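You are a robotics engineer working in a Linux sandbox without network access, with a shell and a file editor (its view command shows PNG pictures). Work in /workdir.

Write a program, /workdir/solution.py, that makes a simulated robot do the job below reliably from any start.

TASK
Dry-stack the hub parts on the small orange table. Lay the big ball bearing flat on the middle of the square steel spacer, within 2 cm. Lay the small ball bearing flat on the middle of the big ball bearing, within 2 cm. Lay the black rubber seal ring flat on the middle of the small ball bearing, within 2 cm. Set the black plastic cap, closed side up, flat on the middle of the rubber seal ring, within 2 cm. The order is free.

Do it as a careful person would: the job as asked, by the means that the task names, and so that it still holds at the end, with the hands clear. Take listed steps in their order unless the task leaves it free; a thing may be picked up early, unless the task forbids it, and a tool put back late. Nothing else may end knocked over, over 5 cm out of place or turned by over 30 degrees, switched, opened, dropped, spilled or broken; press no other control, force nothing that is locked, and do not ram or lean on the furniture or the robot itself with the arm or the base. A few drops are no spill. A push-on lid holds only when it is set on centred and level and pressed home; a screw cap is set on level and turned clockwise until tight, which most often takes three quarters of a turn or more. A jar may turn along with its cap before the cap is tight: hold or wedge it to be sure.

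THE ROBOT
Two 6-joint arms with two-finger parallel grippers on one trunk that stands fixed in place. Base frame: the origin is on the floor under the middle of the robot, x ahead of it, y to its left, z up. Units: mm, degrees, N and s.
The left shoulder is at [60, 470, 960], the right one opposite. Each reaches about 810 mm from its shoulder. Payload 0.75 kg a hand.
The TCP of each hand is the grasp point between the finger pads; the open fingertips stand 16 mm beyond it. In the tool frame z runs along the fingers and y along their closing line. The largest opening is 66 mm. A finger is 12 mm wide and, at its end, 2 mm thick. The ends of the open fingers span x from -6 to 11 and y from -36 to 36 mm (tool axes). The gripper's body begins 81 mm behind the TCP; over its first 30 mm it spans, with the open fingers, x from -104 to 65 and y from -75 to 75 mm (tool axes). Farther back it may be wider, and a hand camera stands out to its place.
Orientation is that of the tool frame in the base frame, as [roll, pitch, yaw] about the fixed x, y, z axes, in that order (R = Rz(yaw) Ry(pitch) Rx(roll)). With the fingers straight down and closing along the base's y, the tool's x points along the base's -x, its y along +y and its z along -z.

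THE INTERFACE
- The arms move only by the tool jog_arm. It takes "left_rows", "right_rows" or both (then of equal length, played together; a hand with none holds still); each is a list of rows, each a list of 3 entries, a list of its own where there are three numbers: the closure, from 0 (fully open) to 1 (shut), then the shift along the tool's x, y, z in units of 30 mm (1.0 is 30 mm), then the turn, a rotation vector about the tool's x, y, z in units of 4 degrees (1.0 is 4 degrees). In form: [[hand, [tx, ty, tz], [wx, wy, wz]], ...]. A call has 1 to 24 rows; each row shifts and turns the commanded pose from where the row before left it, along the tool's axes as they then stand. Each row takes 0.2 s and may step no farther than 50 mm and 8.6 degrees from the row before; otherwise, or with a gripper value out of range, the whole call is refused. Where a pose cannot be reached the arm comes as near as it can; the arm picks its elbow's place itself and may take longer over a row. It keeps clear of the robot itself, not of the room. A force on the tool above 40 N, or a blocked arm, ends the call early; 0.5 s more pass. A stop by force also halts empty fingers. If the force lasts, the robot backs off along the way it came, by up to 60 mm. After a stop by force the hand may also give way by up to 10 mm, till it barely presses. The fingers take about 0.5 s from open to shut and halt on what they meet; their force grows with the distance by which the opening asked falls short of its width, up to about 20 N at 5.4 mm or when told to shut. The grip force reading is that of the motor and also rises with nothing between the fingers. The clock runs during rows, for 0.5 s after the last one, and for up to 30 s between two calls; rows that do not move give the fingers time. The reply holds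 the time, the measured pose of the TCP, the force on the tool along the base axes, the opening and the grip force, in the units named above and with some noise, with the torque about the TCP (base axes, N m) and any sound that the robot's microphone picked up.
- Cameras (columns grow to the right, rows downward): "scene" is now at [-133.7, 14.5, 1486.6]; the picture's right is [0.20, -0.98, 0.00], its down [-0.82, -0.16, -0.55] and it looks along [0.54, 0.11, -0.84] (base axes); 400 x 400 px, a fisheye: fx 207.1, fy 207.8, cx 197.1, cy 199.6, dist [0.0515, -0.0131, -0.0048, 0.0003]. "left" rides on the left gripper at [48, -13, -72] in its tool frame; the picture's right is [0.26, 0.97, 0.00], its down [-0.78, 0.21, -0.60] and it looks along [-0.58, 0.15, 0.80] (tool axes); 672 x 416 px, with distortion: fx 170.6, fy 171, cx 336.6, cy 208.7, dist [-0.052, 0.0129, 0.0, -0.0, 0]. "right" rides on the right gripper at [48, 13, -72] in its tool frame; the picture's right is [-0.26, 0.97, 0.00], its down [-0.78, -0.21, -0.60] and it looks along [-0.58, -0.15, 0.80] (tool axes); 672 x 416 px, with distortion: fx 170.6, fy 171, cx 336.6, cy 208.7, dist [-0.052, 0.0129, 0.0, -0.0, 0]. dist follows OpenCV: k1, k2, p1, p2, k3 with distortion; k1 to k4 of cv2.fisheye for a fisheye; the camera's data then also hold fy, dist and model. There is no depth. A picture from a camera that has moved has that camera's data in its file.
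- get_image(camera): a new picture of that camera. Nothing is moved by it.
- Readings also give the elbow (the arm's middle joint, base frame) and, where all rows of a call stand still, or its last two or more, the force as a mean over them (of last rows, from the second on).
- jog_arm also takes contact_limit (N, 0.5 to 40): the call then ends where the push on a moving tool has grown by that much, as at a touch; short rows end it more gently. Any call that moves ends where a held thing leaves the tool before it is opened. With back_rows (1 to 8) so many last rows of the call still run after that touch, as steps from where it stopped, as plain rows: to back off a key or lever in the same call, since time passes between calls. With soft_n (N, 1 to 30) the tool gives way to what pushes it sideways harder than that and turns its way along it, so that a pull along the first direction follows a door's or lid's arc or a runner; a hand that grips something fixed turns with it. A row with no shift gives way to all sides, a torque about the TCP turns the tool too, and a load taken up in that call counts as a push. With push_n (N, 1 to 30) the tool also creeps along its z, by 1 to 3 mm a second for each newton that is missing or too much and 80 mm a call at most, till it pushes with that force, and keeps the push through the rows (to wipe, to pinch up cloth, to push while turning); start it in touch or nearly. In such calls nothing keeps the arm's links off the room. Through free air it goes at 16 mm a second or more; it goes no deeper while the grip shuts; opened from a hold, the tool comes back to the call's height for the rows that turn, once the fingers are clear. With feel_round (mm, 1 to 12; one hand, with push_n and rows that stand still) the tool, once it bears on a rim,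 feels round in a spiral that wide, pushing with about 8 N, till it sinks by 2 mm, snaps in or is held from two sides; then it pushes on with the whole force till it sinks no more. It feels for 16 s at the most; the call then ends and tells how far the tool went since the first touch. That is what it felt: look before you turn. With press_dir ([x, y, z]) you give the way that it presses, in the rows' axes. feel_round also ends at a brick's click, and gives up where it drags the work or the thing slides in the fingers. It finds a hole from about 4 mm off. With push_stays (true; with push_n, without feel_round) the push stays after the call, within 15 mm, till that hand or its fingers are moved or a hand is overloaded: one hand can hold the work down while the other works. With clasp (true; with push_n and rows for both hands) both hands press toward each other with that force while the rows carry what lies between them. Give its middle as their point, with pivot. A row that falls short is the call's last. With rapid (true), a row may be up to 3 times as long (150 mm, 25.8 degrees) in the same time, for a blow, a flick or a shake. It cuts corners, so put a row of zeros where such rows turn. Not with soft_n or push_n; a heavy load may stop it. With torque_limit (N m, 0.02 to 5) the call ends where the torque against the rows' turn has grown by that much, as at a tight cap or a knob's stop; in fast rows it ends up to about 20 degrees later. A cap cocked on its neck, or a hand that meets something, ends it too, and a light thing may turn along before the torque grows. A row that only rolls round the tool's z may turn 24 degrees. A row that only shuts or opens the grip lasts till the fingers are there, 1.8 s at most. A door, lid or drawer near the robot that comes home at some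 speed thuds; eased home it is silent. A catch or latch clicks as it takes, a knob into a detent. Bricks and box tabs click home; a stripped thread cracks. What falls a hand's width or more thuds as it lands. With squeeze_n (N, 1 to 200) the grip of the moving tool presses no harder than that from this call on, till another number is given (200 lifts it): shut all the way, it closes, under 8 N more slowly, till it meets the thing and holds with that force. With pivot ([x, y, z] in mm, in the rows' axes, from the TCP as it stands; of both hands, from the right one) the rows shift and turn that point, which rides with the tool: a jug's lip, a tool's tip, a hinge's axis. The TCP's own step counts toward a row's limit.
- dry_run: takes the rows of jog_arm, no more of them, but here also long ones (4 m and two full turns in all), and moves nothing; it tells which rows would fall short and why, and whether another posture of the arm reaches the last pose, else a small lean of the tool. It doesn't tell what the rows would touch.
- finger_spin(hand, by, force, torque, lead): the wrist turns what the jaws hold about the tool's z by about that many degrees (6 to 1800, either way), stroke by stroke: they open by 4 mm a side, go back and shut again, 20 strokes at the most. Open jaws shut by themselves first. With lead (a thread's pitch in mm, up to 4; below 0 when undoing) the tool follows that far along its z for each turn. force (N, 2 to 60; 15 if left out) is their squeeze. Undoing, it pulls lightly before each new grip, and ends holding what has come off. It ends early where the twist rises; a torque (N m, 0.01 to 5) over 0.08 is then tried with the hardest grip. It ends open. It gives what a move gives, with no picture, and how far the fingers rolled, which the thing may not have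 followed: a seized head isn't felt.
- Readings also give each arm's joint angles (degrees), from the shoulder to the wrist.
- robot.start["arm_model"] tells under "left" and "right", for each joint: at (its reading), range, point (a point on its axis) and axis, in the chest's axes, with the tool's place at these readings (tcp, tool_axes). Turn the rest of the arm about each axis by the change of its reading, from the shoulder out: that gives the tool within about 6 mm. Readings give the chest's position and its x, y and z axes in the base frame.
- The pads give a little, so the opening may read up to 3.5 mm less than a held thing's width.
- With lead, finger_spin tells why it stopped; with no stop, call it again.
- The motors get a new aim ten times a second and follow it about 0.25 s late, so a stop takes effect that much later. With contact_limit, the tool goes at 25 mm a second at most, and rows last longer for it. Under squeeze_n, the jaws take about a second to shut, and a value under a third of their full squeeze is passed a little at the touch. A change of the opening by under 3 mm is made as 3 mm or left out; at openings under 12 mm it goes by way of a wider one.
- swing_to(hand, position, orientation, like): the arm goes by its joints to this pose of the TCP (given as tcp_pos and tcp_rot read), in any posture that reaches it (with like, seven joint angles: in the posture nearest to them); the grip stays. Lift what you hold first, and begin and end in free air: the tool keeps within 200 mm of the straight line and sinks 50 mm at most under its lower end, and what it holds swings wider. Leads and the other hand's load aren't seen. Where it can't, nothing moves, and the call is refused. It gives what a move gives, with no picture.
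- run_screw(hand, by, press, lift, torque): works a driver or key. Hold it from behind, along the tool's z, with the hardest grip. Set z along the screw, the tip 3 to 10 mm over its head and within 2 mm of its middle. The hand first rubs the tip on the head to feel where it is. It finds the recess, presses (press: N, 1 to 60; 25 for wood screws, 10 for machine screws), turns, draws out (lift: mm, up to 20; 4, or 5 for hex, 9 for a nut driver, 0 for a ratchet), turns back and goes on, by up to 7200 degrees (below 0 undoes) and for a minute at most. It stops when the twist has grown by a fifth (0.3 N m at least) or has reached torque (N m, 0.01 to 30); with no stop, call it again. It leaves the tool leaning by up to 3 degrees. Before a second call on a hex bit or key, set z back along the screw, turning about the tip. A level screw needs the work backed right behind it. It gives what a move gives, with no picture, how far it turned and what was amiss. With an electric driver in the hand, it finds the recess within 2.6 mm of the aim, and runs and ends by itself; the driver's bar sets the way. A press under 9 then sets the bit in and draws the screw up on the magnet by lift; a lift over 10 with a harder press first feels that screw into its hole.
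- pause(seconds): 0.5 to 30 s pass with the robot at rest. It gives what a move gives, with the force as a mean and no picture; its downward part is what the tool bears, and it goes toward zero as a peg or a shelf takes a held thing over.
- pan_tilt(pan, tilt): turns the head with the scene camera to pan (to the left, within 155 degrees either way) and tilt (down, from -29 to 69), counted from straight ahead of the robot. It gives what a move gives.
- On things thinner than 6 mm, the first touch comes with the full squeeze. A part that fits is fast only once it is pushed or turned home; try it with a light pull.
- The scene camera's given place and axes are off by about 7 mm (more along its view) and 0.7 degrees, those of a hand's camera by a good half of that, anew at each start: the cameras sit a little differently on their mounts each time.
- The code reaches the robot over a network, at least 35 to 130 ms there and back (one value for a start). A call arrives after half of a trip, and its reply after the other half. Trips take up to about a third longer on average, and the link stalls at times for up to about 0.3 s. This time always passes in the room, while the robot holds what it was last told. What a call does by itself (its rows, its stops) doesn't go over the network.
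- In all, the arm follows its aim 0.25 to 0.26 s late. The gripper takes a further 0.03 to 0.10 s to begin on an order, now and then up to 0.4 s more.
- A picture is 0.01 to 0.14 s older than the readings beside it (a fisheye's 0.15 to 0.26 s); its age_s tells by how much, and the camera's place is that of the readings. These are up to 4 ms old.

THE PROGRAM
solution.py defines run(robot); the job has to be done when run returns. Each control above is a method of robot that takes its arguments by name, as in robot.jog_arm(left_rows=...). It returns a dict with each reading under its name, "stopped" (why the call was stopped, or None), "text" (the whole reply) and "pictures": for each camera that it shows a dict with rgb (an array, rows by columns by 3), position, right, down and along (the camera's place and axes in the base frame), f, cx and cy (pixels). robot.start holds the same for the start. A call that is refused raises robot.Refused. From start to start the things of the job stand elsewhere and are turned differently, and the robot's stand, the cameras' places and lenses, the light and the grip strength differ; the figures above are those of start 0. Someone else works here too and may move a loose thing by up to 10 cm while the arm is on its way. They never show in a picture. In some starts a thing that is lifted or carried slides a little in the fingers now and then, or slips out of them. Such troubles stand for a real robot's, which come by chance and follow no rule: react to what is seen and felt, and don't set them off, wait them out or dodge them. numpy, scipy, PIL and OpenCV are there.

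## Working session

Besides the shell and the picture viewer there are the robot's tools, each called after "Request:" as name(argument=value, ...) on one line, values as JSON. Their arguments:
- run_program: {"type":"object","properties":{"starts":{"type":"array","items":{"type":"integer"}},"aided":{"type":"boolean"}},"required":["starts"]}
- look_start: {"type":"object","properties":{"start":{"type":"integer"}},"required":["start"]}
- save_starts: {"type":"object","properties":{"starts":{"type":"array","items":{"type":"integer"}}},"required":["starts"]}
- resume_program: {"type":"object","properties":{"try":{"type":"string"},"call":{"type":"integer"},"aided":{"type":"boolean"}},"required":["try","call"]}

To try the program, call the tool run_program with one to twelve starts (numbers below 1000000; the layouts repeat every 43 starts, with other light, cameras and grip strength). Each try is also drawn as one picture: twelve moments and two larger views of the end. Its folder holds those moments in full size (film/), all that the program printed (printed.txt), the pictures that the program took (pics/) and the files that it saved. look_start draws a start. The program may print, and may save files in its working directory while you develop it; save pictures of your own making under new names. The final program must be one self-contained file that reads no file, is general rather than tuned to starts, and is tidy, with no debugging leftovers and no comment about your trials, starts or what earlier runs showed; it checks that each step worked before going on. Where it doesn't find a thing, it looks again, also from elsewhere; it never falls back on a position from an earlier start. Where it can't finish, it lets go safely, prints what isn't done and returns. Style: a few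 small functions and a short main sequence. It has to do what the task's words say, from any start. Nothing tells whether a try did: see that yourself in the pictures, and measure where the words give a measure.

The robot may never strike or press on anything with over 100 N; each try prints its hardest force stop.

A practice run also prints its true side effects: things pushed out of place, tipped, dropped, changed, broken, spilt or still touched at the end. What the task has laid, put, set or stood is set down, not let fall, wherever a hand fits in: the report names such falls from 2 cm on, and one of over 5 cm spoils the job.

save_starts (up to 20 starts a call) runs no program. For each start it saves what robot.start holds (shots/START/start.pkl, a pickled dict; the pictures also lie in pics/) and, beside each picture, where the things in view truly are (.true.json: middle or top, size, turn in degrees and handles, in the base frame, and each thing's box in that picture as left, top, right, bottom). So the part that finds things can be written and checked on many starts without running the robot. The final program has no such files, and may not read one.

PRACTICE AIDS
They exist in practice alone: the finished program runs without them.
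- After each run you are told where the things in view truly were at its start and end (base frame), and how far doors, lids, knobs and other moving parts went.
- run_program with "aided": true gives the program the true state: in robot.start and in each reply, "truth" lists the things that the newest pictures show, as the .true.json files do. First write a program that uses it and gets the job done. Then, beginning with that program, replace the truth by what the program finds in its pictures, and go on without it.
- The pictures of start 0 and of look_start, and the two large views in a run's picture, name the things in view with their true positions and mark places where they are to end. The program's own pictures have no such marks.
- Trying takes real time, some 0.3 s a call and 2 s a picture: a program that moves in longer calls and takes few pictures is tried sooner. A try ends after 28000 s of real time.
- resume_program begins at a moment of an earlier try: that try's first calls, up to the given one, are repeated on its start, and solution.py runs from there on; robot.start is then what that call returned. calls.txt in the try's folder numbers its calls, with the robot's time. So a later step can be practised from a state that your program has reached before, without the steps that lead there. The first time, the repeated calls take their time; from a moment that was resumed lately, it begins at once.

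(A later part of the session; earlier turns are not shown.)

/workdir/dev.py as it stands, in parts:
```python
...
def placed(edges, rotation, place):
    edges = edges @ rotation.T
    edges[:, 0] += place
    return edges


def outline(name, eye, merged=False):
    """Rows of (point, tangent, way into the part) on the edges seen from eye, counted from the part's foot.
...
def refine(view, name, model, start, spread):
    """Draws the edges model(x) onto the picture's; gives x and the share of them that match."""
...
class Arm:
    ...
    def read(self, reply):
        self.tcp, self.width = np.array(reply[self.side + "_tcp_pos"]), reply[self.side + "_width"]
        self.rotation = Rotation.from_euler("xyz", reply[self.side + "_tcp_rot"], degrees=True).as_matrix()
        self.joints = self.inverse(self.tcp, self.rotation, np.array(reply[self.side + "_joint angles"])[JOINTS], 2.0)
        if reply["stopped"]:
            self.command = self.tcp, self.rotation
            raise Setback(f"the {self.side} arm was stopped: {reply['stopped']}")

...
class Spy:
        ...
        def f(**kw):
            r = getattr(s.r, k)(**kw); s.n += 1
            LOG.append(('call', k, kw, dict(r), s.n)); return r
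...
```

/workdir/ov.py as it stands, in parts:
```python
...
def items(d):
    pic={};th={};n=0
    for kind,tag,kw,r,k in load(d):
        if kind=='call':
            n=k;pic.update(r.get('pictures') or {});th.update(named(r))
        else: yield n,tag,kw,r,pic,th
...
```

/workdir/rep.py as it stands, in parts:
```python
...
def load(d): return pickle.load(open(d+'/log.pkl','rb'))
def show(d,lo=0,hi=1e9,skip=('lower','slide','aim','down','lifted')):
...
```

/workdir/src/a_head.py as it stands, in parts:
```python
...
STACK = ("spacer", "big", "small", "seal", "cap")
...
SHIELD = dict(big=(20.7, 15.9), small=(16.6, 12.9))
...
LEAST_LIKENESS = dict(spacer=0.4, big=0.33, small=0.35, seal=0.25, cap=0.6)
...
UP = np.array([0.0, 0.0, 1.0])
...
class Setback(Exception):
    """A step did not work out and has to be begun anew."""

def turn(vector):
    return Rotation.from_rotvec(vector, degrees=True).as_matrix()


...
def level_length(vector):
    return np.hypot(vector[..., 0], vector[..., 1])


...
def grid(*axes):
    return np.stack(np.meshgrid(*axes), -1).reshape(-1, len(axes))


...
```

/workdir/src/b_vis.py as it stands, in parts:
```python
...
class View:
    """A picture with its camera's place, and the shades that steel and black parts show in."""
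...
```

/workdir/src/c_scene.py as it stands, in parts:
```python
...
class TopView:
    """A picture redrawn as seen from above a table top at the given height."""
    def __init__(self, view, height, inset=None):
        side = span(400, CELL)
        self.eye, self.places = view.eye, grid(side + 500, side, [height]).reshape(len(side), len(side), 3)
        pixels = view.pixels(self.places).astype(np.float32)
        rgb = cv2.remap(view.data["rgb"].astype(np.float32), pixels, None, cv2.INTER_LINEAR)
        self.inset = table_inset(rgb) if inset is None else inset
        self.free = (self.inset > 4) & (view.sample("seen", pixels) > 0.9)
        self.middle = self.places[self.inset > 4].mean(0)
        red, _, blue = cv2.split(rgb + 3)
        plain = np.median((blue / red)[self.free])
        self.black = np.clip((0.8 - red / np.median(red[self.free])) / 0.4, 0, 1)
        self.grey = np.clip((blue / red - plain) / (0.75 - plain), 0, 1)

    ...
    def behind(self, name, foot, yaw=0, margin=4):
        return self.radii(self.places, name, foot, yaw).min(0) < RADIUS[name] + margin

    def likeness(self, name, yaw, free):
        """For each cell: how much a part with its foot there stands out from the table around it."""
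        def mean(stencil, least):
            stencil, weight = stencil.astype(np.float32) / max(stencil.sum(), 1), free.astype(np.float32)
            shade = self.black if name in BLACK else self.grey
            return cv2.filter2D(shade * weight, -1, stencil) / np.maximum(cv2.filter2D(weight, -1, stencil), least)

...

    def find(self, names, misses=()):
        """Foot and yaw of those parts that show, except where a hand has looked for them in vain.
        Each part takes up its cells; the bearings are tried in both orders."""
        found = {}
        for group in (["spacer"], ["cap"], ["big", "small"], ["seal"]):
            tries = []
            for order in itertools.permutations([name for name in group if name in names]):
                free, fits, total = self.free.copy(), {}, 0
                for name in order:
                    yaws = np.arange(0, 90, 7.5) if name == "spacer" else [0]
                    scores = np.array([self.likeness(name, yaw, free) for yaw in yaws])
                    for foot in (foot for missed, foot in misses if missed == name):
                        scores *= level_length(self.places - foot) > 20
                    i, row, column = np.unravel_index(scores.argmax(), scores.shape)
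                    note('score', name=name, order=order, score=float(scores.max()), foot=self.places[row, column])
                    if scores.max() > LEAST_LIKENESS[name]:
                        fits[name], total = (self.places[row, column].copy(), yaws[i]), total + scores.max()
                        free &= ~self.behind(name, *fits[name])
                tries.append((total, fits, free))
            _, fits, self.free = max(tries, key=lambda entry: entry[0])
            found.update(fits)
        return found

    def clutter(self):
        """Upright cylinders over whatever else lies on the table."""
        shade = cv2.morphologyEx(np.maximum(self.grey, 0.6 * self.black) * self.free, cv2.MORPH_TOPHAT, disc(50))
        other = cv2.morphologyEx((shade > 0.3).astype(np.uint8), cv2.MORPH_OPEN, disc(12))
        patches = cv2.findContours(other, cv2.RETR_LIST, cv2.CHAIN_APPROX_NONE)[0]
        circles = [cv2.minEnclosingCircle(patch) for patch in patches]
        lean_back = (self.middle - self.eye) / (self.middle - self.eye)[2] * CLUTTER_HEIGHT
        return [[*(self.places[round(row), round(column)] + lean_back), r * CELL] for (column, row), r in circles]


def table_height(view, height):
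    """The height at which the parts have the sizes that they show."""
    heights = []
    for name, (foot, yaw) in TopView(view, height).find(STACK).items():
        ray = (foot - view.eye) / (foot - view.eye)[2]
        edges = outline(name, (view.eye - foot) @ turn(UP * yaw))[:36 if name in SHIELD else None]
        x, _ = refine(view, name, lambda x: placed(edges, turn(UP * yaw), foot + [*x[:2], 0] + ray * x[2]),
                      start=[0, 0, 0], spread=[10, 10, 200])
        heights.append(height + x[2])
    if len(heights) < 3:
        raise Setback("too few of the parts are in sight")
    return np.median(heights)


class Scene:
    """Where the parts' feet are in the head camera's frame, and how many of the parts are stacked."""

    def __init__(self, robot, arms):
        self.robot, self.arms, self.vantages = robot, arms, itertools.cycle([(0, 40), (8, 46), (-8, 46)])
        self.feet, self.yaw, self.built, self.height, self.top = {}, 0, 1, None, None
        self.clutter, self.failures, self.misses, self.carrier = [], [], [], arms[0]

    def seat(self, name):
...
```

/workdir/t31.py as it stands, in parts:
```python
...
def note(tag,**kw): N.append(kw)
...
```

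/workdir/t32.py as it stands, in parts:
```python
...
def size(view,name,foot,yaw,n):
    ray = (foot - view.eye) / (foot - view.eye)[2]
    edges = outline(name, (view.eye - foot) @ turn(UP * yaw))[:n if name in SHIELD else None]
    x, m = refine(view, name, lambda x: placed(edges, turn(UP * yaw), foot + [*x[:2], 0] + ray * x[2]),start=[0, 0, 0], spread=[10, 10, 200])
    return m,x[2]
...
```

```bash
cd /workdir && cat src/d_arm.py src/e_job.py
```

```text
# ---------------------------------------------------------------- the arms

def stairs(start, goal):
    """Postures to pass. Near full stretch the shoulder lifts and the elbow bends by turns, as the friction of
    both at once reads as a large force."""
    while start[ELBOW] < STRETCHED and goal[ELBOW] > start[ELBOW] and goal[SHOULDER] < start[SHOULDER]:
        step = start + (goal - start) * min(1, 4 / (goal[ELBOW] - start[ELBOW]))
        yield np.where(np.arange(6) == SHOULDER, step, start)
        if np.allclose(step, goal):
            break
        yield step
        start = step
    yield goal


class Arm:
    """One arm. Places are in its own readings; offset takes the head camera's map to them."""

    def __init__(self, robot, side):
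        self.robot, self.side = robot, side
        model, chest = robot.start["arm_model"][side], np.array(robot.start["chest position"])
        self.zero = np.array(model["at"])[JOINTS]
        self.points, self.axes = np.array(model["point"])[JOINTS] + chest, np.array(model["axis"])[JOINTS]
        self.home = model["tcp"] + chest, turn(angles(np.transpose(model["tool_axes"])))
        self.shoulder = self.points[SHOULDER]
        self.rest = self.shoulder * [1, 0.9, 1] + [240, 0, 240]
        self.skew, self.offset, self.sighted, self.tied = np.zeros(3), np.zeros(3), False, False
        self.sag, self.closure, self.held, self.origin = 0.25, 0.0, None, None
        self.read(robot.start)
        self.command = self.tcp, self.rotation
        view = View(robot.start["pictures"][side])
        self.lens = view.axes @ self.rotation
        self.mount, self.mount_match = self.rotation.T @ (view.eye - self.tcp), 0.6
        self.calibrate(view.data)

    def forward(self, joints):
        rotation, shift, axes, points = np.eye(3), np.zeros(3), [], []
        for axis, point, step in zip(self.axes, self.points, turn(self.axes * (joints - self.zero)[:, None])):
            axes.append(rotation @ axis)
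            points.append(rotation @ point + shift)
            rotation, shift = rotation @ step, shift + rotation @ (point - step @ point)
        tcp = rotation @ self.home[0] + shift
        return tcp, rotation @ self.home[1], np.c_[np.radians(np.cross(axes, tcp - points)), axes].T

    def inverse(self, tcp, rotation, seed=None, trust=0.0):
        seed = np.array([self.axes[0, 2] * bearing(tcp - self.shoulder), 20, 60, 0, 70, 0]) if seed is None else seed
        joints = seed.astype(float)
        for _ in range(40):
            at, axes, slope = self.forward(joints)
            miss = np.r_[tcp - at, angles(rotation @ axes.T)]
            step = np.linalg.solve(slope.T @ slope + (trust + 1e-3) * np.eye(6),
                                   slope.T @ miss + trust * (seed - joints))
            joints += step * 15 / max(abs(step).max(), 15)
            if abs(step).max() < 1e-3:
                break
        return joints

    def read(self, reply):
        self.tcp, self.width = np.array(reply[self.side + "_tcp_pos"]), reply[self.side + "_width"]
        self.rotation = Rotation.from_euler("xyz", reply[self.side + "_tcp_rot"], degrees=True).as_matrix()
        self.joints = self.inverse(self.tcp, self.rotation, np.array(reply[self.side + "_joint angles"])[JOINTS], 2.0)
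        if reply["stopped"]:
            self.command = self.tcp, self.rotation
            raise Setback(f"the {self.side} arm was stopped: {reply['stopped']}")

    def radial(self, place):
        return turn(UP * bearing(place - self.shoulder))

    def true_turn(self, tcp):
        """From the tool's axes as read to the axes as they truly stand."""
        return turn(self.radial(tcp) @ self.skew)

    @property
    def tool(self):
        return self.true_turn(self.tcp) @ self.rotation

    def wrist(self, tcp, tool):
        return tcp - self.true_turn(tcp).T @ tool[:, 2] * WRIST_TO_TCP - self.shoulder

    def posture(self, tcp, tool):
        """Joint angles for this pose, drawn in where it is out of reach."""
        wrist = self.wrist(tcp, tool)
        tcp = tcp + wrist * [1, 1, 0] * min(0, np.sqrt(ARM_SPAN ** 2 - wrist[2] ** 2) / level_length(wrist) - 1)
        return self.inverse(tcp, self.true_turn(tcp).T @ tool)

    def raised(self, joints, height):
        """The posture with the tool that much higher, by the shoulder alone."""
        return joints + np.eye(6)[SHOULDER] * height / self.forward(joints)[2][2, SHOULDER]

    def lag(self, joints, way):
        """How far friction and weight leave each joint from its command after a move that way."""
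        way = np.clip(way / 0.08, -1, 1)
        if joints[ELBOW] < STRETCHED and way[SHOULDER] < -0.5:
            way[ELBOW] = -1
        reach = level_length(self.forward(joints)[0] - self.shoulder)
        rising = np.array([-0.12, self.sag, -0.05, -0.1, -0.25, -0.12])
        falling = np.array([0.12, 0.57 + 0.0036 * reach, 1.05, 0.1, 0.4, 0.12])
        return (rising + falling + way * (rising - falling)) / 2

    def rows_to(self, tcp, rotation):
        at, axes = self.command
        spin = angles(axes.T @ rotation)
        count = 1 + int(max(np.linalg.norm(tcp - at) / 45, np.linalg.norm(spin) / 8))
        shifts = [(axes @ turn(spin * i / count)).T @ (tcp - at) / count for i in range(count)]
        self.command = tcp, rotation
        return [[self.closure, list(shift / 30), list(spin / count / 4)] for shift in shifts]

    def play(self, rows, **options):
        for i in range(0, len(rows), 24):
            self.read(self.robot.jog_arm(**{self.side + "_rows": rows[i:i + 24]}, **options))

    def move(self, *targets, pace=25, learn=True):
        """Goes through these postures, commanding each joint ahead by its lag."""
        rows, start = [], self.joints
        for target in targets:
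            for goal in stairs(start, target):
                way = goal - start
                rows += self.rows_to(*self.forward(start - self.lag(start, np.clip(way, -0.06, 0.06)))[:2])
                count = 1 + int(np.linalg.norm(self.forward(goal)[0] - self.forward(start)[0]) / pace)
                for joints in np.linspace(start, goal, count + 1)[1:]:
                    rows += self.rows_to(*self.forward(joints - self.lag(joints, way))[:2])
                start = goal
        self.play(rows + self.rows_to(*self.command))
        if learn and way[SHOULDER] > 0.3:
            self.sag = np.clip(self.sag + 0.6 * (self.joints - goal)[SHOULDER], -0.25, 0.75)

    def rise(self, height, pace=25):
        self.move(self.raised(self.joints, height), pace=pace, learn=False)

    def settle(self):
        """Takes the push off all joints without moving them."""
        self.move(self.joints)

    def swing(self, joints):
        """Goes to a posture through free air; the command is exactly known afterwards."""
        tcp, rotation, _ = self.forward(joints - self.lag(joints, joints - self.joints))
        reply = self.robot.swing_to(hand=self.side, position=list(tcp), like=list(np.insert(joints, 2, 0)),
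                                    orientation=list(Rotation.from_matrix(rotation).as_euler("xyz", degrees=True)))
        self.command = tcp, rotation
        self.read(reply)

    def jaws(self, opening, squeeze=200):
        self.closure = float(np.clip(1 - opening / OPENING, 0, 1))
        self.play(self.rows_to(*self.command) * 2, squeeze_n=squeeze)

    def park(self):
        """Goes up and out of the head camera's sight of the table."""
        if self.joints[ELBOW] < STRETCHED:
            self.move(self.joints + (STRETCHED - self.joints[ELBOW]) * np.array([0, -0.9, 1, 0, 0, 0]), pace=40)
        self.swing(self.inverse(self.rest, lean(0, 0)))

    def calibrate(self, picture):
        """Keeps the camera's place from the picture that shows the open fingertips best."""
        if self.closure == 0 and self.mount_match < 0.9:
            mount, match = fit_mount(View(picture, self.mount, self.lens))
            if match > self.mount_match:
                self.mount, self.mount_match = mount, match

    def look(self):
        """The hand camera's view, without the part that the hand holds."""
        picture = self.robot.get_image(camera=self.side)["pictures"][self.side]
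        self.calibrate(picture)
        view = View(picture, self.tcp + self.tool @ self.mount, self.lens @ self.tool.T)
        if self.held:
            name, foot, axes = self.held
            rims = np.concatenate([circle(RADIUS[name] + 1.5, z, 1)[:, 0] for z in (-1, HEIGHT[name] + 1)])
            view.hide(self.tcp + (foot + rims @ axes.T) @ self.tool.T)
        return view

    def face(self, place, heading, tilt, distance):
        """Swings to where the camera has this place of the map in clear view beside the fingers."""
        tool = lean(heading, tilt)
        self.swing(self.posture(place + self.offset - tool @ [35, 0, distance], tool))
        self.play(self.rows_to(*self.command))

    def overlook(self, place):
        """A view from high over this place, in the map's frame and without the fingers."""
        self.face(place, bearing(place - self.shoulder), 40, 240)
        view = self.look()
        tips = view.pixels(self.tcp + (TIP + grid([0], [-36, 36], [0])) @ self.tool.T)
        view.shades["seen"][int(tips[:, 1].min()) - 8:] = 0
        view.eye -= self.offset
        self.park()
        return view


# ---------------------------------------------------------------- planning

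Plan = collections.namedtuple("Plan", "cost arm name goal heading tilt")


def opening_for(name):
    return min(2 * RADIUS[name] + 16, OPENING)


def grasp_pose(name, foot, heading, tilt):
    """TCP and tool axes at which the fingertips stand on both sides of the part."""
    tool = lean(heading, tilt)
    tip = foot + turn(UP * heading) @ [0.15 * (tilt - 40), 0, TIP_HEIGHT[name]]
    return tip - tool @ TIP, tool


@functools.lru_cache
def hand_corners(opening):
    back, half = np.array([0, 6, 12, 20, 30, 45, 58]), opening / 2
    fingers = [np.c_[x, s * y, TIP[2] - back] for s in (-1, 1) for y in (half + 0 * back, half + 3 + 0.5 * back)
               for x in (TIP[0] + np.maximum(0.17 * back, 0.8 * back - 27), -2 - 0.36 * back)]
    return np.concatenate([*fingers, grid([56], span(26, 13), [-66]), grid([67], span(26, 13), [-82]),
                           grid([30], span(75, 25), [-81])])


def pose_cost(arm, name, foot, heading, tilt, obstacles):
    """Grows as the arm nears full stretch and as the hand nears other things."""
    tcp, tool = grasp_pose(name, foot, heading, tilt)
    spare = ARM_SPAN - np.linalg.norm(arm.wrist(tcp + arm.offset, tool))
    if spare < (0 if arm.sighted else -25):
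        return np.inf
    gap = clearance(tcp + hand_corners(opening_for(name)) @ tool.T, obstacles)
    return max(0, 30 - spare) ** 2 / 100 + max(0, 12 - gap) ** 2 / 10 if gap > -6 else np.inf


def plan_landing(scene, arm, name, goal, tilt, obstacles):
    """Cost and tilt for setting down a part that was taken at tilt; it leans more only where the reach is short."""
    others, heading = obstacles[level_length(obstacles[:, :2] - goal[:2]) > 40], bearing(goal - arm.shoulder)
    extras = [extra for extra in range(0, 15, 2) if tilt + extra <= MOST_TILT + 0.6 * (goal[2] - scene.height)]
    return min((pose_cost(arm, name, goal, heading, tilt + extra, others) + extra / 4 + extra ** 2 / 50, tilt + extra)
               for extra in extras)


def plan_move(scene, arms, name, foot, goal, obstacles):
    """The cheapest way for one of the arms to take the part from foot to goal. Ways that failed cost more."""
    best = Plan(np.inf, arms[0], name, goal, 0, 0)
    for arm, tilt in itertools.product(arms, range(28, MOST_TILT + 1, 2)):
        base_cost = tilt / 10 + plan_landing(scene, arm, name, goal, tilt, obstacles)[0]
        for swerve in sorted(span(60, 7.5), key=abs):
            heading, cost = bearing(foot - arm.shoulder) + swerve, base_cost + abs(swerve) / 15
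            cost += sum(2 for plan in scene.failures if plan[1:3] == (arm, name) and abs(plan.heading - heading) < 20)
            if cost < best.cost:
                cost += pose_cost(arm, name, foot, heading, tilt, obstacles)
                best = Plan(cost, arm, name, goal, heading, tilt) if cost < best.cost else best
    return best


def plan_relay(scene, name, goal, now, then):
    """The first leg of the cheapest way by a free spot on the table, with the cost of both legs."""
    spots = scene.free_spots(name)
    second = sorted((plan_move(scene, scene.arms, name, spot, goal, then).cost, i) for i, spot in enumerate(spots))
    best = Plan(np.inf, None, name, None, 0, 0)
    for cost, i in second:
        if cost + RELAY_COST + 3 < best.cost:
            first = plan_move(scene, scene.arms, name, scene.feet[name], spots[i], now)
            best = min(best, first._replace(cost=first.cost + cost + RELAY_COST), key=lambda plan: plan.cost)
    return best


def next_move(scene):
    """Stacks the next part, unless it or a later one is better moved aside before the stack grows."""
    feet, plans = dict(scene.feet), []
    for name in STACK[scene.built:]:
        seat = scene.seat(name)
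        if name in feet:
            now, then = scene.obstacles(name), scene.obstacles(name, feet)
            plans.append(plan_move(scene, scene.arms, name, feet[name], seat, then))
            if plans[-1].cost > RELAY_COST + 7:
                relay = plan_relay(scene, name, seat, now, then)
                later = plan_relay(scene, name, seat, then, then).cost - 1 if len(plans) > 1 else np.inf
                if relay.cost < min(plans[-1].cost, later):
                    return relay
        feet[name] = seat
    if plans[0].cost == np.inf:
        raise Setback(f"no arm can get at the {TITLE[plans[0].name]}")
    return plans[0]


# ---------------------------------------------------------------- taking and setting down

def measure(arm, scene, name, guess, reach=12, depth=6):
    """Finds the part's foot near guess. Where the part lies flat, its seeming tilt corrects the arm's skew."""
    view, black_on_stack = arm.look(), name in BLACK and (guess - arm.offset)[2] > scene.height + 4
    match, foot, tilt = max((fit_part(view, name, guess, reach, depth, 1.5 if arm.sighted else 6, merged)
                             for merged in {False, black_on_stack}), key=lambda fit: fit[0])
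    note('measure', arm, name=name, guess=guess, foot=foot, tilt=tilt, match=match)
    if match < 0.55 or abs(foot - guess)[2] > depth + 9:
        scene.forget(name)
        scene.misses.append((name, guess - arm.offset))
        raise Setback(f"the {TITLE[name]} is not where it was")
    if name == "spacer" or np.linalg.norm(tilt) > (3 if arm.sighted else 8):
        return foot
    tilt = tilt * (1.0 if not arm.sighted else 0.3 if name == "cap" else 0.7)
    arm.skew -= arm.radial(arm.tcp).T @ tilt
    arm.sighted = True
    return arm.tcp + turn(-tilt) @ (foot - arm.tcp)


def aim(arm, scene, name, pose_at, height):
    """Hovers till a shoulder move alone leads to pose_at(the named part's foot), and gives that posture."""
    for _ in range(5):
        foot = scene.feet[name] + arm.offset
        arm.move(arm.raised(arm.posture(*pose_at(foot)), height))
        foot = measure(arm, scene, name, foot, 20)
        arm.offset, goal = foot - scene.feet[name], arm.posture(*pose_at(foot))
        below = np.where(np.arange(6) == SHOULDER, goal, arm.joints)
        miss = level_length(arm.forward(below)[0] - arm.forward(goal)[0])
        note('aim', arm, miss=miss)
        if miss < 2:
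            break
    if miss > 6:
        raise Setback(f"the {arm.side} hand does not come to rest over the {TITLE[name]}")
    return goal


def lower(arm, goal):
    arm.move(arm.raised(goal, 5), pace=12)
    arm.move(goal, learn=False)


def lower_to_touch(arm, goal, above=4):
    """Goes down past goal in small steps till the tool stops following."""
    arm.move(arm.raised(goal, above), pace=12)
    for depth in range(4 - above, 25, 4):
        before = arm.tcp[2]
        arm.move(arm.raised(goal, -depth), learn=False)
        note('lower', arm, depth=depth, dz=arm.tcp[2] - arm.forward(goal)[0][2])
        if depth > 4 - above and before - arm.tcp[2] < 1.5:
            return arm.settle()
    raise Setback("nothing bears the hand where it should")


def approach(scene, plan):
    """Brings the hand high over the part, ties the map to the arm's readings there and plans anew."""
    arm, name = plan.arm, plan.name
    note('choose', arm, name=plan.name, cost=plan.cost, goal=plan.goal)
    guess = scene.feet[name] + arm.offset
    arm.face(scene.feet[name], plan.heading, min(plan.tilt, 46), 125)
    foot = measure(arm, scene, name, guess, 40 if arm.tied else 55, 12 if arm.sighted else 30)
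    if arm.tied and level_length(foot - guess) > 25:
        raise Setback(f"the {TITLE[name]} has been moved")
    arm.offset, arm.tied = foot - scene.feet[name], True
    plan = plan_move(scene, [arm], name, scene.feet[name], plan.goal, scene.obstacles(name))
    note('plan', arm, cost=plan.cost, heading=plan.heading, tilt=plan.tilt, offset=arm.offset, skew=arm.skew)
    if plan.cost == np.inf:
        raise Setback(f"the {arm.side} arm cannot move the {TITLE[name]}")
    arm.move(arm.raised(arm.posture(*grasp_pose(name, foot, plan.heading, plan.tilt)), 75))
    return plan


def take(scene, plan):
    arm, name = plan.arm, plan.name
    arm.jaws(opening_for(name))
    posture = aim(arm, scene, name, lambda foot: grasp_pose(name, foot, plan.heading, plan.tilt), 42)
    if name == "seal" and scene.lies_on_table(name):
        lower_to_touch(arm, posture)
    else:
        lower(arm, posture)
        arm.settle()
    note('down', arm, err=arm.radial(arm.tcp).T @ (arm.tcp - arm.forward(posture)[0]))
    arm.held = name, arm.tool.T @ (scene.feet[name] + arm.offset - arm.tcp) * [1, 0, 1], arm.tool.T
    arm.origin, scene.carrier = arm.joints, arm
    scene.forget(name)
    arm.jaws(0, SQUEEZE[name])
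    note('grip', arm, width=arm.width, pic=True)
    check_grip(arm)
    arm.rise(30, pace=12)
    check_grip(arm)
    note('lifted', arm, width=arm.width, pic=True)


def check_grip(arm):
    if not -9 < arm.width - 2 * RADIUS[arm.held[0]] < 3:
        raise Setback(f"the fingers do not hold the {TITLE[arm.held[0]]}")


def landing_tilt(scene, plan):
    return plan_landing(scene, plan.arm, plan.name, plan.goal, plan.tilt, scene.obstacles(None))[1]


def held_pose(arm, foot, tilt):
    """TCP and tool axes that put the held part's foot there."""
    tool = lean(bearing(foot - arm.shoulder), tilt)
    return foot - tool @ arm.held[1], tool


def carry(arm, scene, posture, height):
    """Lifts the held part clear of all that stands on the table and takes it to hover over the posture."""
    highest = scene.obstacles(None)[:, 2].max(initial=scene.height + HEIGHT["spacer"])
    clear = highest + arm.offset[2] + 22 - (arm.tool @ arm.held[1])[2]
    arm.move(arm.raised(arm.joints, max(0, clear - arm.tcp[2])),
             arm.raised(posture, max(height, clear - arm.forward(posture)[0][2])))


def let_go(arm):
    arm.held = None
    arm.jaws(OPENING)
    arm.rise(50, pace=15)


def put_aside(scene, plan):
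    arm = plan.arm
    posture = arm.posture(*held_pose(arm, plan.goal + arm.offset, landing_tilt(scene, plan)))
    carry(arm, scene, posture, 30)
    check_grip(arm)
    lower_to_touch(arm, posture, 12)
    let_go(arm)
    scene.feet[plan.name] = measure(arm, scene, plan.name, plan.goal + arm.offset, 20) - arm.offset
    scene.feet[plan.name][2] = scene.height


def put_on_stack(scene, plan):
    arm, base = plan.arm, STACK[scene.built - 1]
    height = 55 if base == "spacer" else 42
    carry(arm, scene, arm.posture(*held_pose(arm, plan.goal + arm.offset, landing_tilt(scene, plan))), height)
    check_grip(arm)
    arm.offset = measure(arm, scene, base, scene.feet[base] + arm.offset, 40, 12) - scene.feet[base]
    tilt = landing_tilt(scene, plan)
    posture = aim(arm, scene, base, lambda foot: held_pose(arm, foot + UP * HEIGHT[base], tilt), height)
    lower(arm, arm.raised(posture, -1))
    note('set', arm, err=arm.radial(arm.tcp).T @ (arm.tcp - arm.forward(posture)[0]), width=arm.width, pic=True)
    let_go(arm)
    check_seat(arm, scene)


def check_seat(arm, scene):
    """Counts the next part as stacked if the hand sees it on the middle of the one below."""
    name = STACK[scene.built]
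    seat = scene.seat(name)
    off = measure(arm, scene, name, seat + arm.offset, 22, 0) - arm.offset - seat
    note('placed', arm, name=name, off=arm.radial(arm.tcp).T @ off)
    scene.feet[name] = seat + off * [1, 1, 0]
    if level_length(off) > 10:
        raise Setback(f"the {TITLE[name]} lies off the middle")
    scene.built += 1


def search_stack(scene):
    """Looks on the stack for a part that is nowhere on the table."""
    arm, seat = scene.carrier, scene.seat(STACK[scene.built])
    scene.misses.clear()
    arm.face(seat, bearing(seat - arm.shoulder), 36, 160)
    check_seat(arm, scene)


def set_back(arm, scene):
    """Sets a part that is still in the fingers down where it came from."""
    arm.swing(arm.raised(arm.joints, 5))
    if arm.width > RADIUS[arm.held[0]]:
        carry(arm, scene, arm.origin, 25)
        lower_to_touch(arm, arm.origin, 8)


def withdraw(arm, scene):
    """Empties the hand, lifts it clear and parks it. After a stop this goes on from where the hand is."""
    for attempt in range(5):
        try:
            if arm.held and attempt < 3:
                set_back(arm, scene)
            if arm.closure or np.linalg.norm(arm.tcp - arm.rest) > 50:
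                let_go(arm)
                arm.park()
            return
        except (Setback, arm.robot.Refused) as setback:
            print(setback)


# ---------------------------------------------------------------- the job

def move_part(scene, plan):
    try:
        plan = approach(scene, plan)
        take(scene, plan)
        put_down = put_on_stack if plan.goal[2] > scene.height else put_aside
        put_down(scene, plan)
    except (Setback, scene.robot.Refused):
        scene.failures.append(plan)
        plan.arm.tied = False
        raise


def advance(scene):
    """Looks at the table and makes one move toward the finished stack."""
    try:
        scene.survey()
        if STACK[scene.built] in scene.feet:
            move_part(scene, next_move(scene))
        else:
            search_stack(scene)
    except (Setback, scene.robot.Refused) as setback:
        note('setback', scene.carrier, why=str(setback), width=scene.carrier.width)
        print(setback)


def run(robot):
    scene = Scene(robot, [Arm(robot, side) for side in ("left", "right")])
    for attempt in itertools.count():
        for arm in scene.arms:
            withdraw(arm, scene)
        left = [TITLE[name] for name in STACK[scene.built:]]
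        if not left or attempt == ATTEMPTS:
            break
        advance(scene)
    print("Not stacked: " + ", ".join(left) if left else "All parts are stacked.")
```

```bash
cd /workdir && cat t32.py; echo -----; cat t33.py; echo -----; cat t25.py; echo -----; cat t31.py; echo -----; cat mkset2.py; echo ----; cat src/z_dev.py; echo ----; cat res.py
```

```text
from t31 import *
import pickle,collections
from multiprocessing import Pool
cv2.setNumThreads(1)
def size(view,name,foot,yaw,n):
    ray = (foot - view.eye) / (foot - view.eye)[2]
    edges = outline(name, (view.eye - foot) @ turn(UP * yaw))[:n if name in SHIELD else None]
    x, m = refine(view, name, lambda x: placed(edges, turn(UP * yaw), foot + [*x[:2], 0] + ray * x[2]),start=[0, 0, 0], spread=[10, 10, 200])
    return m,x[2]
def job(s):
    n,p,th=s;v=View(p);T=TopView(v,985.);out=[]
    f=T.find(['spacer']);sh=f['spacer'][0][:2]-th['spacer']['centre'][:2]
    out.append(('spacer','spacer',*size(v,'spacer',*f['spacer'],36),n))
    for name in STACK[1:]:
        L=T.likeness(name,0,T.free)
        for o in ('big','small','seal','cap','nut'):
            if o not in th: continue
            sc=L*(level_length(T.places[...,:2]-(th[o]['centre'][:2]+sh))<22);i=np.unravel_index(sc.argmax(),sc.shape)
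            if sc.max()>LEAST_LIKENESS[name]*.8: out.append((name,o,*size(v,name,T.places[i].copy(),0,36),n,sc.max()))
    return out
if __name__=='__main__':
    R=collections.defaultdict(list)
    for o in sum(Pool(2).map(job,pickle.load(open('set2.pkl','rb'))),[]): R[o[:2]].append(o[2:])
    pickle.dump(dict(R),open('t32.pkl','wb'))
    for k,v in sorted(R.items()): a=np.array([x[:2] for x in v]);print(k,len(v),'match',np.percentile(a[:,0]*100,[0,5,50,95,100]),'dz',np.percentile(a[:,1],[0,5,50,95,100]))
-----
import pickle,numpy as np
np.set_printoptions(precision=2,suppress=True,linewidth=200)
R=pickle.load(open('t32.pkl','rb'))
for k in (('big','big'),('small','small')): print(k,sorted((round(float(x[0]),2),round(x[1]),x[2],round(float(x[3]),2)) for x in R[k])[:4])
print(sorted((round(x[1]),round(float(x[0]),2),round(float(x[3]),2)) for x in R['big','small'])[-8:])
print(sorted((round(float(x[3]),2),round(float(x[0]),2),round(x[1]),x[2]) for x in R['small','nut'])[-8:])
for h in (960,985,1015):
  P={k:{x[2]:x[3]*x[0]*np.exp(-(((x[1]+985-h)/(1511-h)-0.07)/0.14)**2) for x in v} for k,v in R.items() if k[0] in('big','small')}
  print(h,{k[0][0]+'/'+k[1]:np.percentile(list(v.values()),[0,5,50] if k[0]==k[1] else [50,95,100]) for k,v in P.items() if k[1]!='cap'})
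  print('  worst ratio',[max((P[a,o].get(n,0)/t).round(2) for n,t in P[a,a].items()) for a,o in(('big','small'),('big','nut'),('small','nut'),('small','big'))])
-----
import pickle,sys,time
from multiprocessing import Pool
N=[]
def note(tag,**kw): N.append(kw)
exec(open('src/a_head.py').read()+open('src/b_vis.py').read()+open('src/c_scene.py').read())
import lay
cv2.setNumThreads(1)
np.set_printoptions(precision=0,suppress=True,linewidth=200)
def job(s):
    n,p,th=s;v=View(p)
    try: h=table_height(v,960.)
    except Setback as e: print(n,e);return
    N.clear();T=TopView(v,h);f=T.find(STACK)
    E={k:f[k][0][:2]-th[k]['centre'][:2] for k in STACK if k in th and k in f};m=np.median(list(E.values()),0)
    bad=[k for k in E if np.linalg.norm(E[k]-m)>14]+[k for k in STACK if k not in f]
    sc=[max([x['score'] for x in N if x['name']==k and k in f and np.linalg.norm(x['foot']-f[k][0])<5],default=np.nan) for k in STACK]
    cl=T.clutter()
    if bad or len(cl)>1 or abs(h-990)>22: print(n,f'h{h:.0f}',bad,np.round(cl).tolist(),flush=True)
    return [h,len(cl),*np.array(sc)*100]
if __name__=='__main__':
    S=[s for s in pickle.load(open('set.pkl','rb')) if s[0].endswith('.0') and s[0]>=(sys.argv[1:]+['0'])[0]]
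    R=[r for r in Pool(2).map(job,S) if r];print(len(S),np.nanpercentile(R,[0,5,50,95,100],0),np.mean([r[1] for r in R]))
-----
import sys,json
N=[]
def note(tag,**kw): N.append(kw)
exec(open('src/a_head.py').read()+open('src/b_vis.py').read()+open('src/c_scene.py').read())
np.set_printoptions(precision=0,suppress=True,linewidth=200)
def loadpic(f):
    p=json.load(open(f+'.json'));p['rgb']=cv2.imread(f+'.png')[...,::-1].copy();return p
if __name__=='__main__':
    p=loadpic(sys.argv[1]);v=View(p)
    for h in (960.,None):
        h=h or table_height(v,960.);N.clear();T=TopView(v,h);f=T.find(STACK);print('h',h,{k:x[0] for k,x in f.items()})
        for x in N: print('   ',x['order'],x['name'],round(x['score'],2),x['foot'])
    rgb=cv2.remap(p['rgb'],v.pixels(T.places).astype('float32'),None,1)
    e=cv2.Canny((T.inset>0).astype('uint8')*255,50,100)>0;r2=rgb.copy();r2[e]=(0,255,0)
    g=lambda a:cv2.cvtColor((a*255).astype('uint8'),cv2.COLOR_GRAY2RGB)
    f=lambda a:cv2.resize(np.ascontiguousarray(np.rot90(a)[:,::-1][70:330,70:330]),(520,520))
    cv2.imwrite('v.png',np.hstack([f(r2),f(g(T.grey))])[...,::-1])
-----
# first survey picture of every try (no truth needed: the layout gives it)
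import glob,pickle,json,cv2,os,lay
from t31 import loadpic
S=[];seen=set()
for d in sorted(glob.glob('runs/*')):
    if d<'runs/007': continue
    s=int(d.split('start')[1]);f=[x for x in sorted(glob.glob(d+'/pics/*_scene.png')) if '000_' not in x]
    if f and (s not in seen or s==158):
        seen.add(s);S.append((d[5:].replace('start',''),loadpic(f[0][:-4]),lay.truth(s%43)))
pickle.dump(S,open('set2.pkl','wb'));print(len(S))
----


# ---- development wrapper
import pickle, traceback
np.set_printoptions(precision=1, suppress=True, linewidth=200)
LOG = []
def named(r):
    th = {}
    for t in r.get('truth', []):
        n = t['name']
        if n == 'ball bearing': n = 'big' if t['size'][0] > 47 else 'small'
        th[{'drilled spacer': 'spacer', 'oil seal': 'seal', 'gear oil can cap': 'cap', 'm-twelve nut': 'nut'}.get(n, n)] = t
    return th
class Spy:
    def __init__(s, robot):
        s.r = robot; s.start = robot.start; s.Refused = robot.Refused; s.n = 0
        LOG.append(('call', 'start', {}, dict(robot.start), 0))
    def __getattr__(s, k):
        def f(**kw):
            r = getattr(s.r, k)(**kw); s.n += 1
            LOG.append(('call', k, kw, dict(r), s.n)); return r
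        return f
def note(tag, arm=None, pic=False, **kw):
    st = {}
    if arm is not None:
        if pic and DEVPICS: arm.robot.get_image(camera=arm.side)
        st = dict(side=arm.side, tcp=arm.tcp.copy(), tool=arm.tool, mount=arm.mount.copy(), lens=arm.lens, held=arm.held, joints=arm.joints.copy(), skew=arm.skew.copy(), sag=arm.sag, offset=arm.offset.copy(), mount_match=arm.mount_match)
    if tag != 'score': LOG.append(('note', tag, {k: (v.copy() if hasattr(v, 'copy') else v) for k, v in kw.items()}, st, 0))
_run = run
def run(robot):
    try:
        _run(Spy(robot))
    except Exception as e:
        LOG.append(('note', 'crash', dict(tb=traceback.format_exc()), {}, 0)); print('CRASH', repr(e))
    pickle.dump(LOG, open('log.pkl', 'wb'))
----
# res.py RUN -> per try: time, setbacks, final offsets between neighbours in the stack (from the truth log)
import sys,glob,pickle,numpy as np
from dev import named,STACK
for d in sorted(glob.glob('runs/'+sys.argv[1])):
    L=pickle.load(open(d+'/log.pkl','rb'));th={};sb=[];ms=[];clock=0;snd=[]
    for kind,tag,kw,r,n in L:
        if kind=='call':
            th.update(named(r));clock=r.get('clock',clock)
            if 'sound' in r or r.get('stopped'): snd.append((n,r.get('sound'),r.get('stopped')))
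        elif tag=='setback': sb.append(kw['why'])
        elif tag=='measure': ms.append(kw['match'])
    off=[np.round(np.hypot(*(np.array(th[b]['centre'])-th[a]['centre'])[:2])) for a,b in zip(STACK,STACK[1:])] if th else ''
    print(d[5:],f'{clock:.0f}s',[int(o) for o in off],f'minmatch {min(ms):.2f}',sb[:4],snd[:3])
```

```bash
cd /workdir && ls runs | tail -30; cat runs/016_start158/printed.txt | head -30; python3 t31.py runs/016_start158/pics/011_scene; cat lay.py
```

```text
013_start99
014_start130
014_start131
014_start132
014_start133
014_start134
014_start135
014_start137
014_start138
015_start134
015_start137
015_start139
015_start140
015_start141
015_start145
015_start146
015_start147
016_start148
016_start149
016_start150
016_start151
016_start152
016_start153
016_start154
016_start155
016_start156
016_start157
016_start158
016_start159
017_start158
the big bearing is not where it was
the small bearing is not where it was
no arm can get at the small bearing
no arm can get at the small bearing
no arm can get at the small bearing
no arm can get at the small bearing
no arm can get at the small bearing
no arm can get at the small bearing
no arm can get at the small bearing
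no arm can get at the small bearing
no arm can get at the small bearing
no arm can get at the small bearing
no arm can get at the small bearing
no arm can get at the small bearing
no arm can get at the small bearing
Not stacked: small bearing, seal ring, cap
h 960.0 {'spacer': array([388., -30., 960.]), 'cap': array([640., -24., 960.]), 'big': array([ 376., -134.,  960.]), 'small': array([724., -82., 960.]), 'seal': array([538., 146., 960.])}
    ('spacer',) spacer 0.74 [388. -30. 960.]
    ('cap',) cap 0.85 [640. -24. 960.]
    ('big', 'small') big 0.71 [ 376. -134.  960.]
    ('big', 'small') small 0.56 [724. -82. 960.]
    ('small', 'big') small 0.67 [ 380. -134.  960.]
    ('small', 'big') big 0.58 [416. 156. 960.]
    ('seal',) seal 0.55 [538. 146. 960.]
h 961.5684599108531 {'spacer': array([386., -30., 962.]), 'cap': array([638., -24., 962.]), 'big': array([ 374., -134.,  962.]), 'small': array([722., -82., 962.]), 'seal': array([538., 146., 962.])}
    ('spacer',) spacer 0.74 [386. -30. 962.]
    ('cap',) cap 0.85 [638. -24. 962.]
    ('big', 'small') big 0.71 [ 374. -134.  962.]
    ('big', 'small') small 0.57 [722. -82. 962.]
    ('small', 'big') small 0.68 [ 378. -132.  962.]
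    ('small', 'big') big 0.58 [414. 156. 962.]
    ('seal',) seal 0.55 [538. 146. 962.]
import json,pickle,glob,sys,numpy as np
def truth(i):
    th={}
    for c in ['scene','left','right']:
        for t in json.load(open(f'shots/{i}/pics/000_{c}.true.json'))['things']:
            n=t['name']
            if n=='ball bearing': n='big' if t['size'][0]>47 else 'small'
            n={'drilled spacer':'spacer','oil seal':'seal','gear oil can cap':'cap','m-twelve nut':'nut','gearbox table':'table','gearbox jack lever':'lever'}.get(n,n)
            th[n]=t
    return th
if __name__=='__main__':
  for i in range(46):
    th=truth(i); o=f'{i:2d} '
    for n in ['spacer','big','small','seal','cap']:
        if n not in th: o+=f'{n} -- | ';continue
        c=np.array(th[n]['centre'])
        o+=f"{n[:3]} {c[0]:.0f},{c[1]:4.0f} L{np.hypot(c[0]-60,c[1]-470):.0f} R{np.hypot(c[0]-60,c[1]+470):.0f}| "
    P=np.array([t['centre'][:2] for n,t in th.items() if n not in('table','lever')])
    D=np.linalg.norm(P[:,None]-P[None],axis=2)+np.eye(len(P))*1e3
    print(o,f'min{D.min():.0f}',{t['foot_top_z'][0] for t in th.values() if 'foot_top_z' in t},{t.get('tilt',0) for t in th.values()}, [n for n in th if n not in ('spacer','big','small','seal','cap','nut','table','lever')])
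  print({(n,tuple(t.get('size',[]))) for i in range(46) for n,t in truth(i).items()})
```

```bash
cd /workdir && cp -r src old/src_016 && python3 - <<'E'
import re
p='src/c_scene.py';s=open(p).read()
a=s.index("    def find(self");b=s.index("    def clutter")
s=s[:a]+'''    def fit_size(self, name, foot, yaw):
        """How well the part's outer edges match there, and how much higher it has the size that it shows."""
        ray = (foot - self.eye) / (foot - self.eye)[2]
        edges = outline(name, (self.eye - foot) @ turn(UP * yaw))[:36 if name in SHIELD else None]
        x, match = refine(self.view, name, lambda x: placed(edges, turn(UP * yaw), foot + [*x[:2], 0] + ray * x[2]),
                          start=[0, 0, 0], spread=[10, 10, 200])
        return match, x[2]

    def candidates(self, name, free, misses):
        """Score, foot and yaw where a part may lie. A bearing scores also by its round edge and its size."""
        yaws = np.arange(0, 90, 7.5) if name == "spacer" else [0]
        scores = np.array([self.likeness(name, yaw, free) for yaw in yaws])
        for foot in (foot for missed, foot in misses if missed == name):
            scores *= level_length(self.places - foot) > 20
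        for _ in range(3 if name in SHIELD else 1):
            i, row, column = np.unravel_index(scores.argmax(), scores.shape)
            score, foot = scores.max(), self.places[row, column].copy()
            if score < LEAST_LIKENESS[name]:
                return
            note('score', name=name, raw=True, score=float(score), foot=foot)
            if name in SHIELD:
                match, rise = self.fit_size(name, foot, 0)
                score *= match * np.exp(-((rise / (self.eye - foot)[2] - 0.07) / 0.14) ** 2)
                note('score', name=name, raw=False, score=float(score), foot=foot, match=match, rise=rise)
            yield score, foot, yaws[i]
            scores *= level_length(self.places - foot) > 30

    def find(self, names, misses=()):
        """Foot and yaw of those parts that show, except where a hand has looked for them in vain.
        Each part takes up its cells; the bearings are tried in both orders."""
        found = {}
        for group in (["spacer"], ["cap"], ["big", "small"], ["seal"]):
            tries = []
            for order in itertools.permutations([name for name in group if name in names]):
                free, fits, total = self.free.copy(), {}, 0
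                for name in order:
                    for score, foot, yaw in heapq.nlargest(1, self.candidates(name, free, misses), key=first):
                        fits[name], total = (foot, yaw), total + score
                        free &= ~self.behind(name, foot, yaw)
                tries.append((total, fits, free))
            _, fits, self.free = max(tries, key=first)
            found.update(fits)
        return found

'''+s[b:]
a=s.index("def table_height");b=s.index("class Scene")
s=s[:a]+'''def table_height(view, height):
    """The height at which the parts have the sizes that they show."""
    top = TopView(view, height)
    rises = [top.fit_size(name, foot, yaw)[1] for name, (foot, yaw) in top.find(STACK).items()]
    if len(rises) < 3:
        raise Setback("too few of the parts are in sight")
    return height + np.median(rises)


'''+s[b:]
s=s.replace("""        self.eye, self.places = view.eye, grid(side + 500, side, [height]).reshape(len(side), len(side), 3)
""","""        self.view, self.eye = view, view.eye
        self.places = grid(side + 500, side, [height]).reshape(len(side), len(side), 3)
""")
s=s.replace("""                    for score, foot, yaw in heapq.nlargest(1, self.candidates(name, free, misses), key=first):
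                        fits[name], total = (foot, yaw), total + score
""","""                    score, foot, yaw = max(self.candidates(name, free, misses), key=first, default=(0, None, 0))
                    if score > 0:
                        fits[name], total = (foot, yaw), total + score
""")
open(p,'w').write(s)
p='src/a_head.py';s=open(p).read()
s=s.replace('''def turn(vector):''','''def first(entry):
    return entry[0]


def turn(vector):''')
open(p,'w').write(s)
E
grep -n "lambda fit: fit\[0\])" src/*.py
sed -i "s/print('   ',x\['order'\],x\['name'\],round(x\['score'\],2),x\['foot'\])/print('   ',x['raw'],x['name'],round(x['score'],2),x['foot'],x.get('match'),x.get('rise'))/" t31.py
python3 t31.py runs/016_start158/pics/011_scene
```

```text
src/e_job.py:95:                             for merged in {False, black_on_stack}), key=lambda fit: fit[0])
h 960.0 {'spacer': array([388., -30., 960.]), 'cap': array([640., -24., 960.]), 'big': array([416., 156., 960.]), 'small': array([ 380., -134.,  960.]), 'seal': array([538., 146., 960.])}
    True spacer 0.74 [388. -30. 960.] None None
    True cap 0.85 [640. -24. 960.] None None
    True big 0.71 [ 376. -134.  960.] None None
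    False big 0.2 [ 376. -134.  960.] 0.9930099615371998 -48.904530721701356
    True big 0.58 [416. 156. 960.] None None
    False big 0.5 [416. 156. 960.] 0.9254408205584705 57.99889497110962
    True big 0.45 [726. -80. 960.] None None
    False big 0.06 [726. -80. 960.] 0.3660116136836855 -39.172872312439196
    True small 0.67 [ 380. -134.  960.] None None
    False small 0.61 [ 380. -134.  960.] 0.9952900814438487 61.617469908877744
    True small 0.56 [724. -82. 960.] None None
    False small 0.04 [724. -82. 960.] 0.4783406168724747 -65.7856638388652
    True small 0.67 [ 380. -134.  960.] None None
    False small 0.61 [ 380. -134.  960.] 0.9952900814438487 61.617469908877744
    True small 0.56 [724. -82. 960.] None None
    False small 0.04 [724. -82. 960.] 0.4783406168724747 -65.7856638388652
    True small 0.42 [416. 154. 960.] None None
    False small 0.05 [416. 154. 960.] 0.931377932794279 148.92448303924698
    True big 0.58 [416. 156. 960.] None None
    False big 0.5 [416. 156. 960.] 0.9254408205584705 57.99889497110962
    True big 0.45 [726. -80. 960.] None None
    False big 0.06 [726. -80. 960.] 0.3660116136836855 -39.172872312439196
    True seal 0.55 [538. 146. 960.] None None
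h 1005.7890633306721 {'spacer': array([ 340.,  -28., 1006.]), 'cap': array([ 576.,  -22., 1006.]), 'big': array([ 370.,  144., 1006.]), 'small': array([ 334., -122., 1006.]), 'seal': array([ 484.,  134., 1006.])}
    True spacer 0.81 [ 340.  -28. 1006.] None None
    True cap 0.83 [ 576.  -22. 1006.] None None
    True big 0.66 [ 334. -126. 1006.] None None
    False big 0.02 [ 334. -126. 1006.] 0.9922889283973721 -93.3946178462971
    True big 0.6 [ 370.  144. 1006.] None None
    False big 0.53 [ 370.  144. 1006.] 0.9243350300994384 20.74626350372857
    True big 0.39 [ 656.  -74. 1006.] None None
    False big 0.03 [ 656.  -74. 1006.] 0.3545384704218601 -53.08271581347151
    True small 0.74 [ 334. -122. 1006.] None None
    False small 0.68 [ 334. -122. 1006.] 0.9940599868350269 16.534690312372838
    True small 0.51 [ 654.  -74. 1006.] None None
    False small 0.05 [ 654.  -74. 1006.] 0.42061964469581703 -51.946657089835426
    True small 0.74 [ 334. -122. 1006.] None None
    False small 0.68 [ 334. -122. 1006.] 0.9940599868350269 16.534690312372838
    True small 0.52 [ 370.  142. 1006.] None None
    False small 0.18 [ 370.  142. 1006.] 0.9266434319758375 105.06654527051256
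    True small 0.51 [ 654.  -74. 1006.] None None
    False small 0.05 [ 654.  -74. 1006.] 0.42061964469581703 -51.946657089835426
    True big 0.6 [ 370.  144. 1006.] None None
    False big 0.53 [ 370.  144. 1006.] 0.9243350300994384 20.74626350372857
    True big 0.39 [ 656.  -74. 1006.] None None
    False big 0.03 [ 656.  -74. 1006.] 0.3545384704218601 -53.08271581347151
    True seal 0.51 [ 484.  134. 1006.] None None
```

```bash
cd /workdir && cat > t34.py <<'E'
import pickle,sys,time
from multiprocessing import Pool
N=[]
def note(tag,**kw): N.append(kw)
exec(open('src/a_head.py').read()+open('src/b_vis.py').read()+open('src/c_scene.py').read())
import lay
cv2.setNumThreads(1)
np.set_printoptions(precision=0,suppress=True,linewidth=200)
def job(s):
    n,p,th=s;v=View(p);t0=time.process_time()
    try: h=table_height(v,960.)
    except Setback as e: print(n,e);return
    N.clear();T=TopView(v,h);f=T.find(STACK);t0=time.process_time()-t0
    E={k:f[k][0][:2]-th[k]['centre'][:2] for k in STACK if k in th and k in f};m=np.median(list(E.values()),0)
    bad=[k for k in E if np.linalg.norm(E[k]-m)>16]+[k+'?' for k in STACK if k not in f]
    cl=T.clutter()
    if bad or len(cl)>1 or abs(h-990)>22: print(n,f'h{h:.0f}',bad,np.round(cl).tolist(),flush=True)
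    return [h,len(cl),t0*10,*m]
if __name__=='__main__':
    S=pickle.load(open(sys.argv[1],'rb'))
    if sys.argv[1]=='set.pkl': S=[s for s in S if s[0].endswith('.0')]
    R=[r for r in Pool(2).map(job,S) if r];print(len(S),np.nanpercentile(R,[0,5,50,95,100],0),np.mean([r[1] for r in R]))
E
time python3 t34.py set2.pkl
```

```text
009_79 h1017 [] [[678.0, -135.0, 1028.0, 15.0]]
010_81 h1015 [] [[651.0, -82.0, 1026.0, 18.0]]
012_96 h1013 [] [[586.0, -41.0, 1024.0, 16.0]]
014_135 h1019 [] [[662.0, -135.0, 1030.0, 14.0]]
015_140 h1022 [] [[551.0, -80.0, 1033.0, 16.0]]
016_157 h1014 [] [[671.0, -88.0, 1025.0, 6.0], [645.0, -88.0, 1025.0, 16.0]]
016_159 h1016 [] [[541.0, -88.0, 1027.0, 14.0]]
016_150 h1017 [] [[635.0, -76.0, 1028.0, 15.0]]
016_154 h998 [] [[600.0, 197.0, 1009.0, 11.0], [612.0, -169.0, 1009.0, 17.0], [636.0, -303.0, 1009.0, 9.0]]
76 [[ 977.    0.   24.  -33.  -14.]
 [ 982.    0.   25.  -28.   -8.]
 [ 999.    1.   26.  -14.    4.]
 [1016.    1.   27.    1.   13.]
 [1022.    3.   28.   14.   15.]] 0.9736842105263158
real	1m46.423s
user	3m11.532s
sys	0m7.069s
```

```bash
cd /workdir && cat > t35.py <<'E'
import glob,pickle,numpy as np
np.set_printoptions(precision=0,suppress=True,linewidth=200)
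R=[];F=[]
for d in sorted(glob.glob('runs/01[0-5]*')):
    try:L=pickle.load(open(d+'/log.pkl','rb'))
    except Exception: continue
    seen=set();h=None
    for kind,tag,kw,r,n in L:
        if kind!='note': continue
        if tag=='map': h=kw['height']
        if tag=='measure' and r['side'] not in seen and kw['match']>.55:
            seen.add(r['side']);R.append([h,*(kw['foot']-kw['guess']),kw['match']*100,r['tcp'][2]-kw['foot'][2]])
R=np.array(R);print(len(R));print(np.percentile(R,[0,5,50,95,100],0))
E
python3 t35.py
```

```text
90
[[ 956.  -13.  -21.  -41.   56.  102.]
 [ 980.   -4.  -15.  -34.   92.  113.]
 [1000.   14.   -3.  -13.   98.  138.]
 [1019.   32.   14.    8.   99.  161.]
 [1021.   39.   33.   25.  100.  171.]]
```

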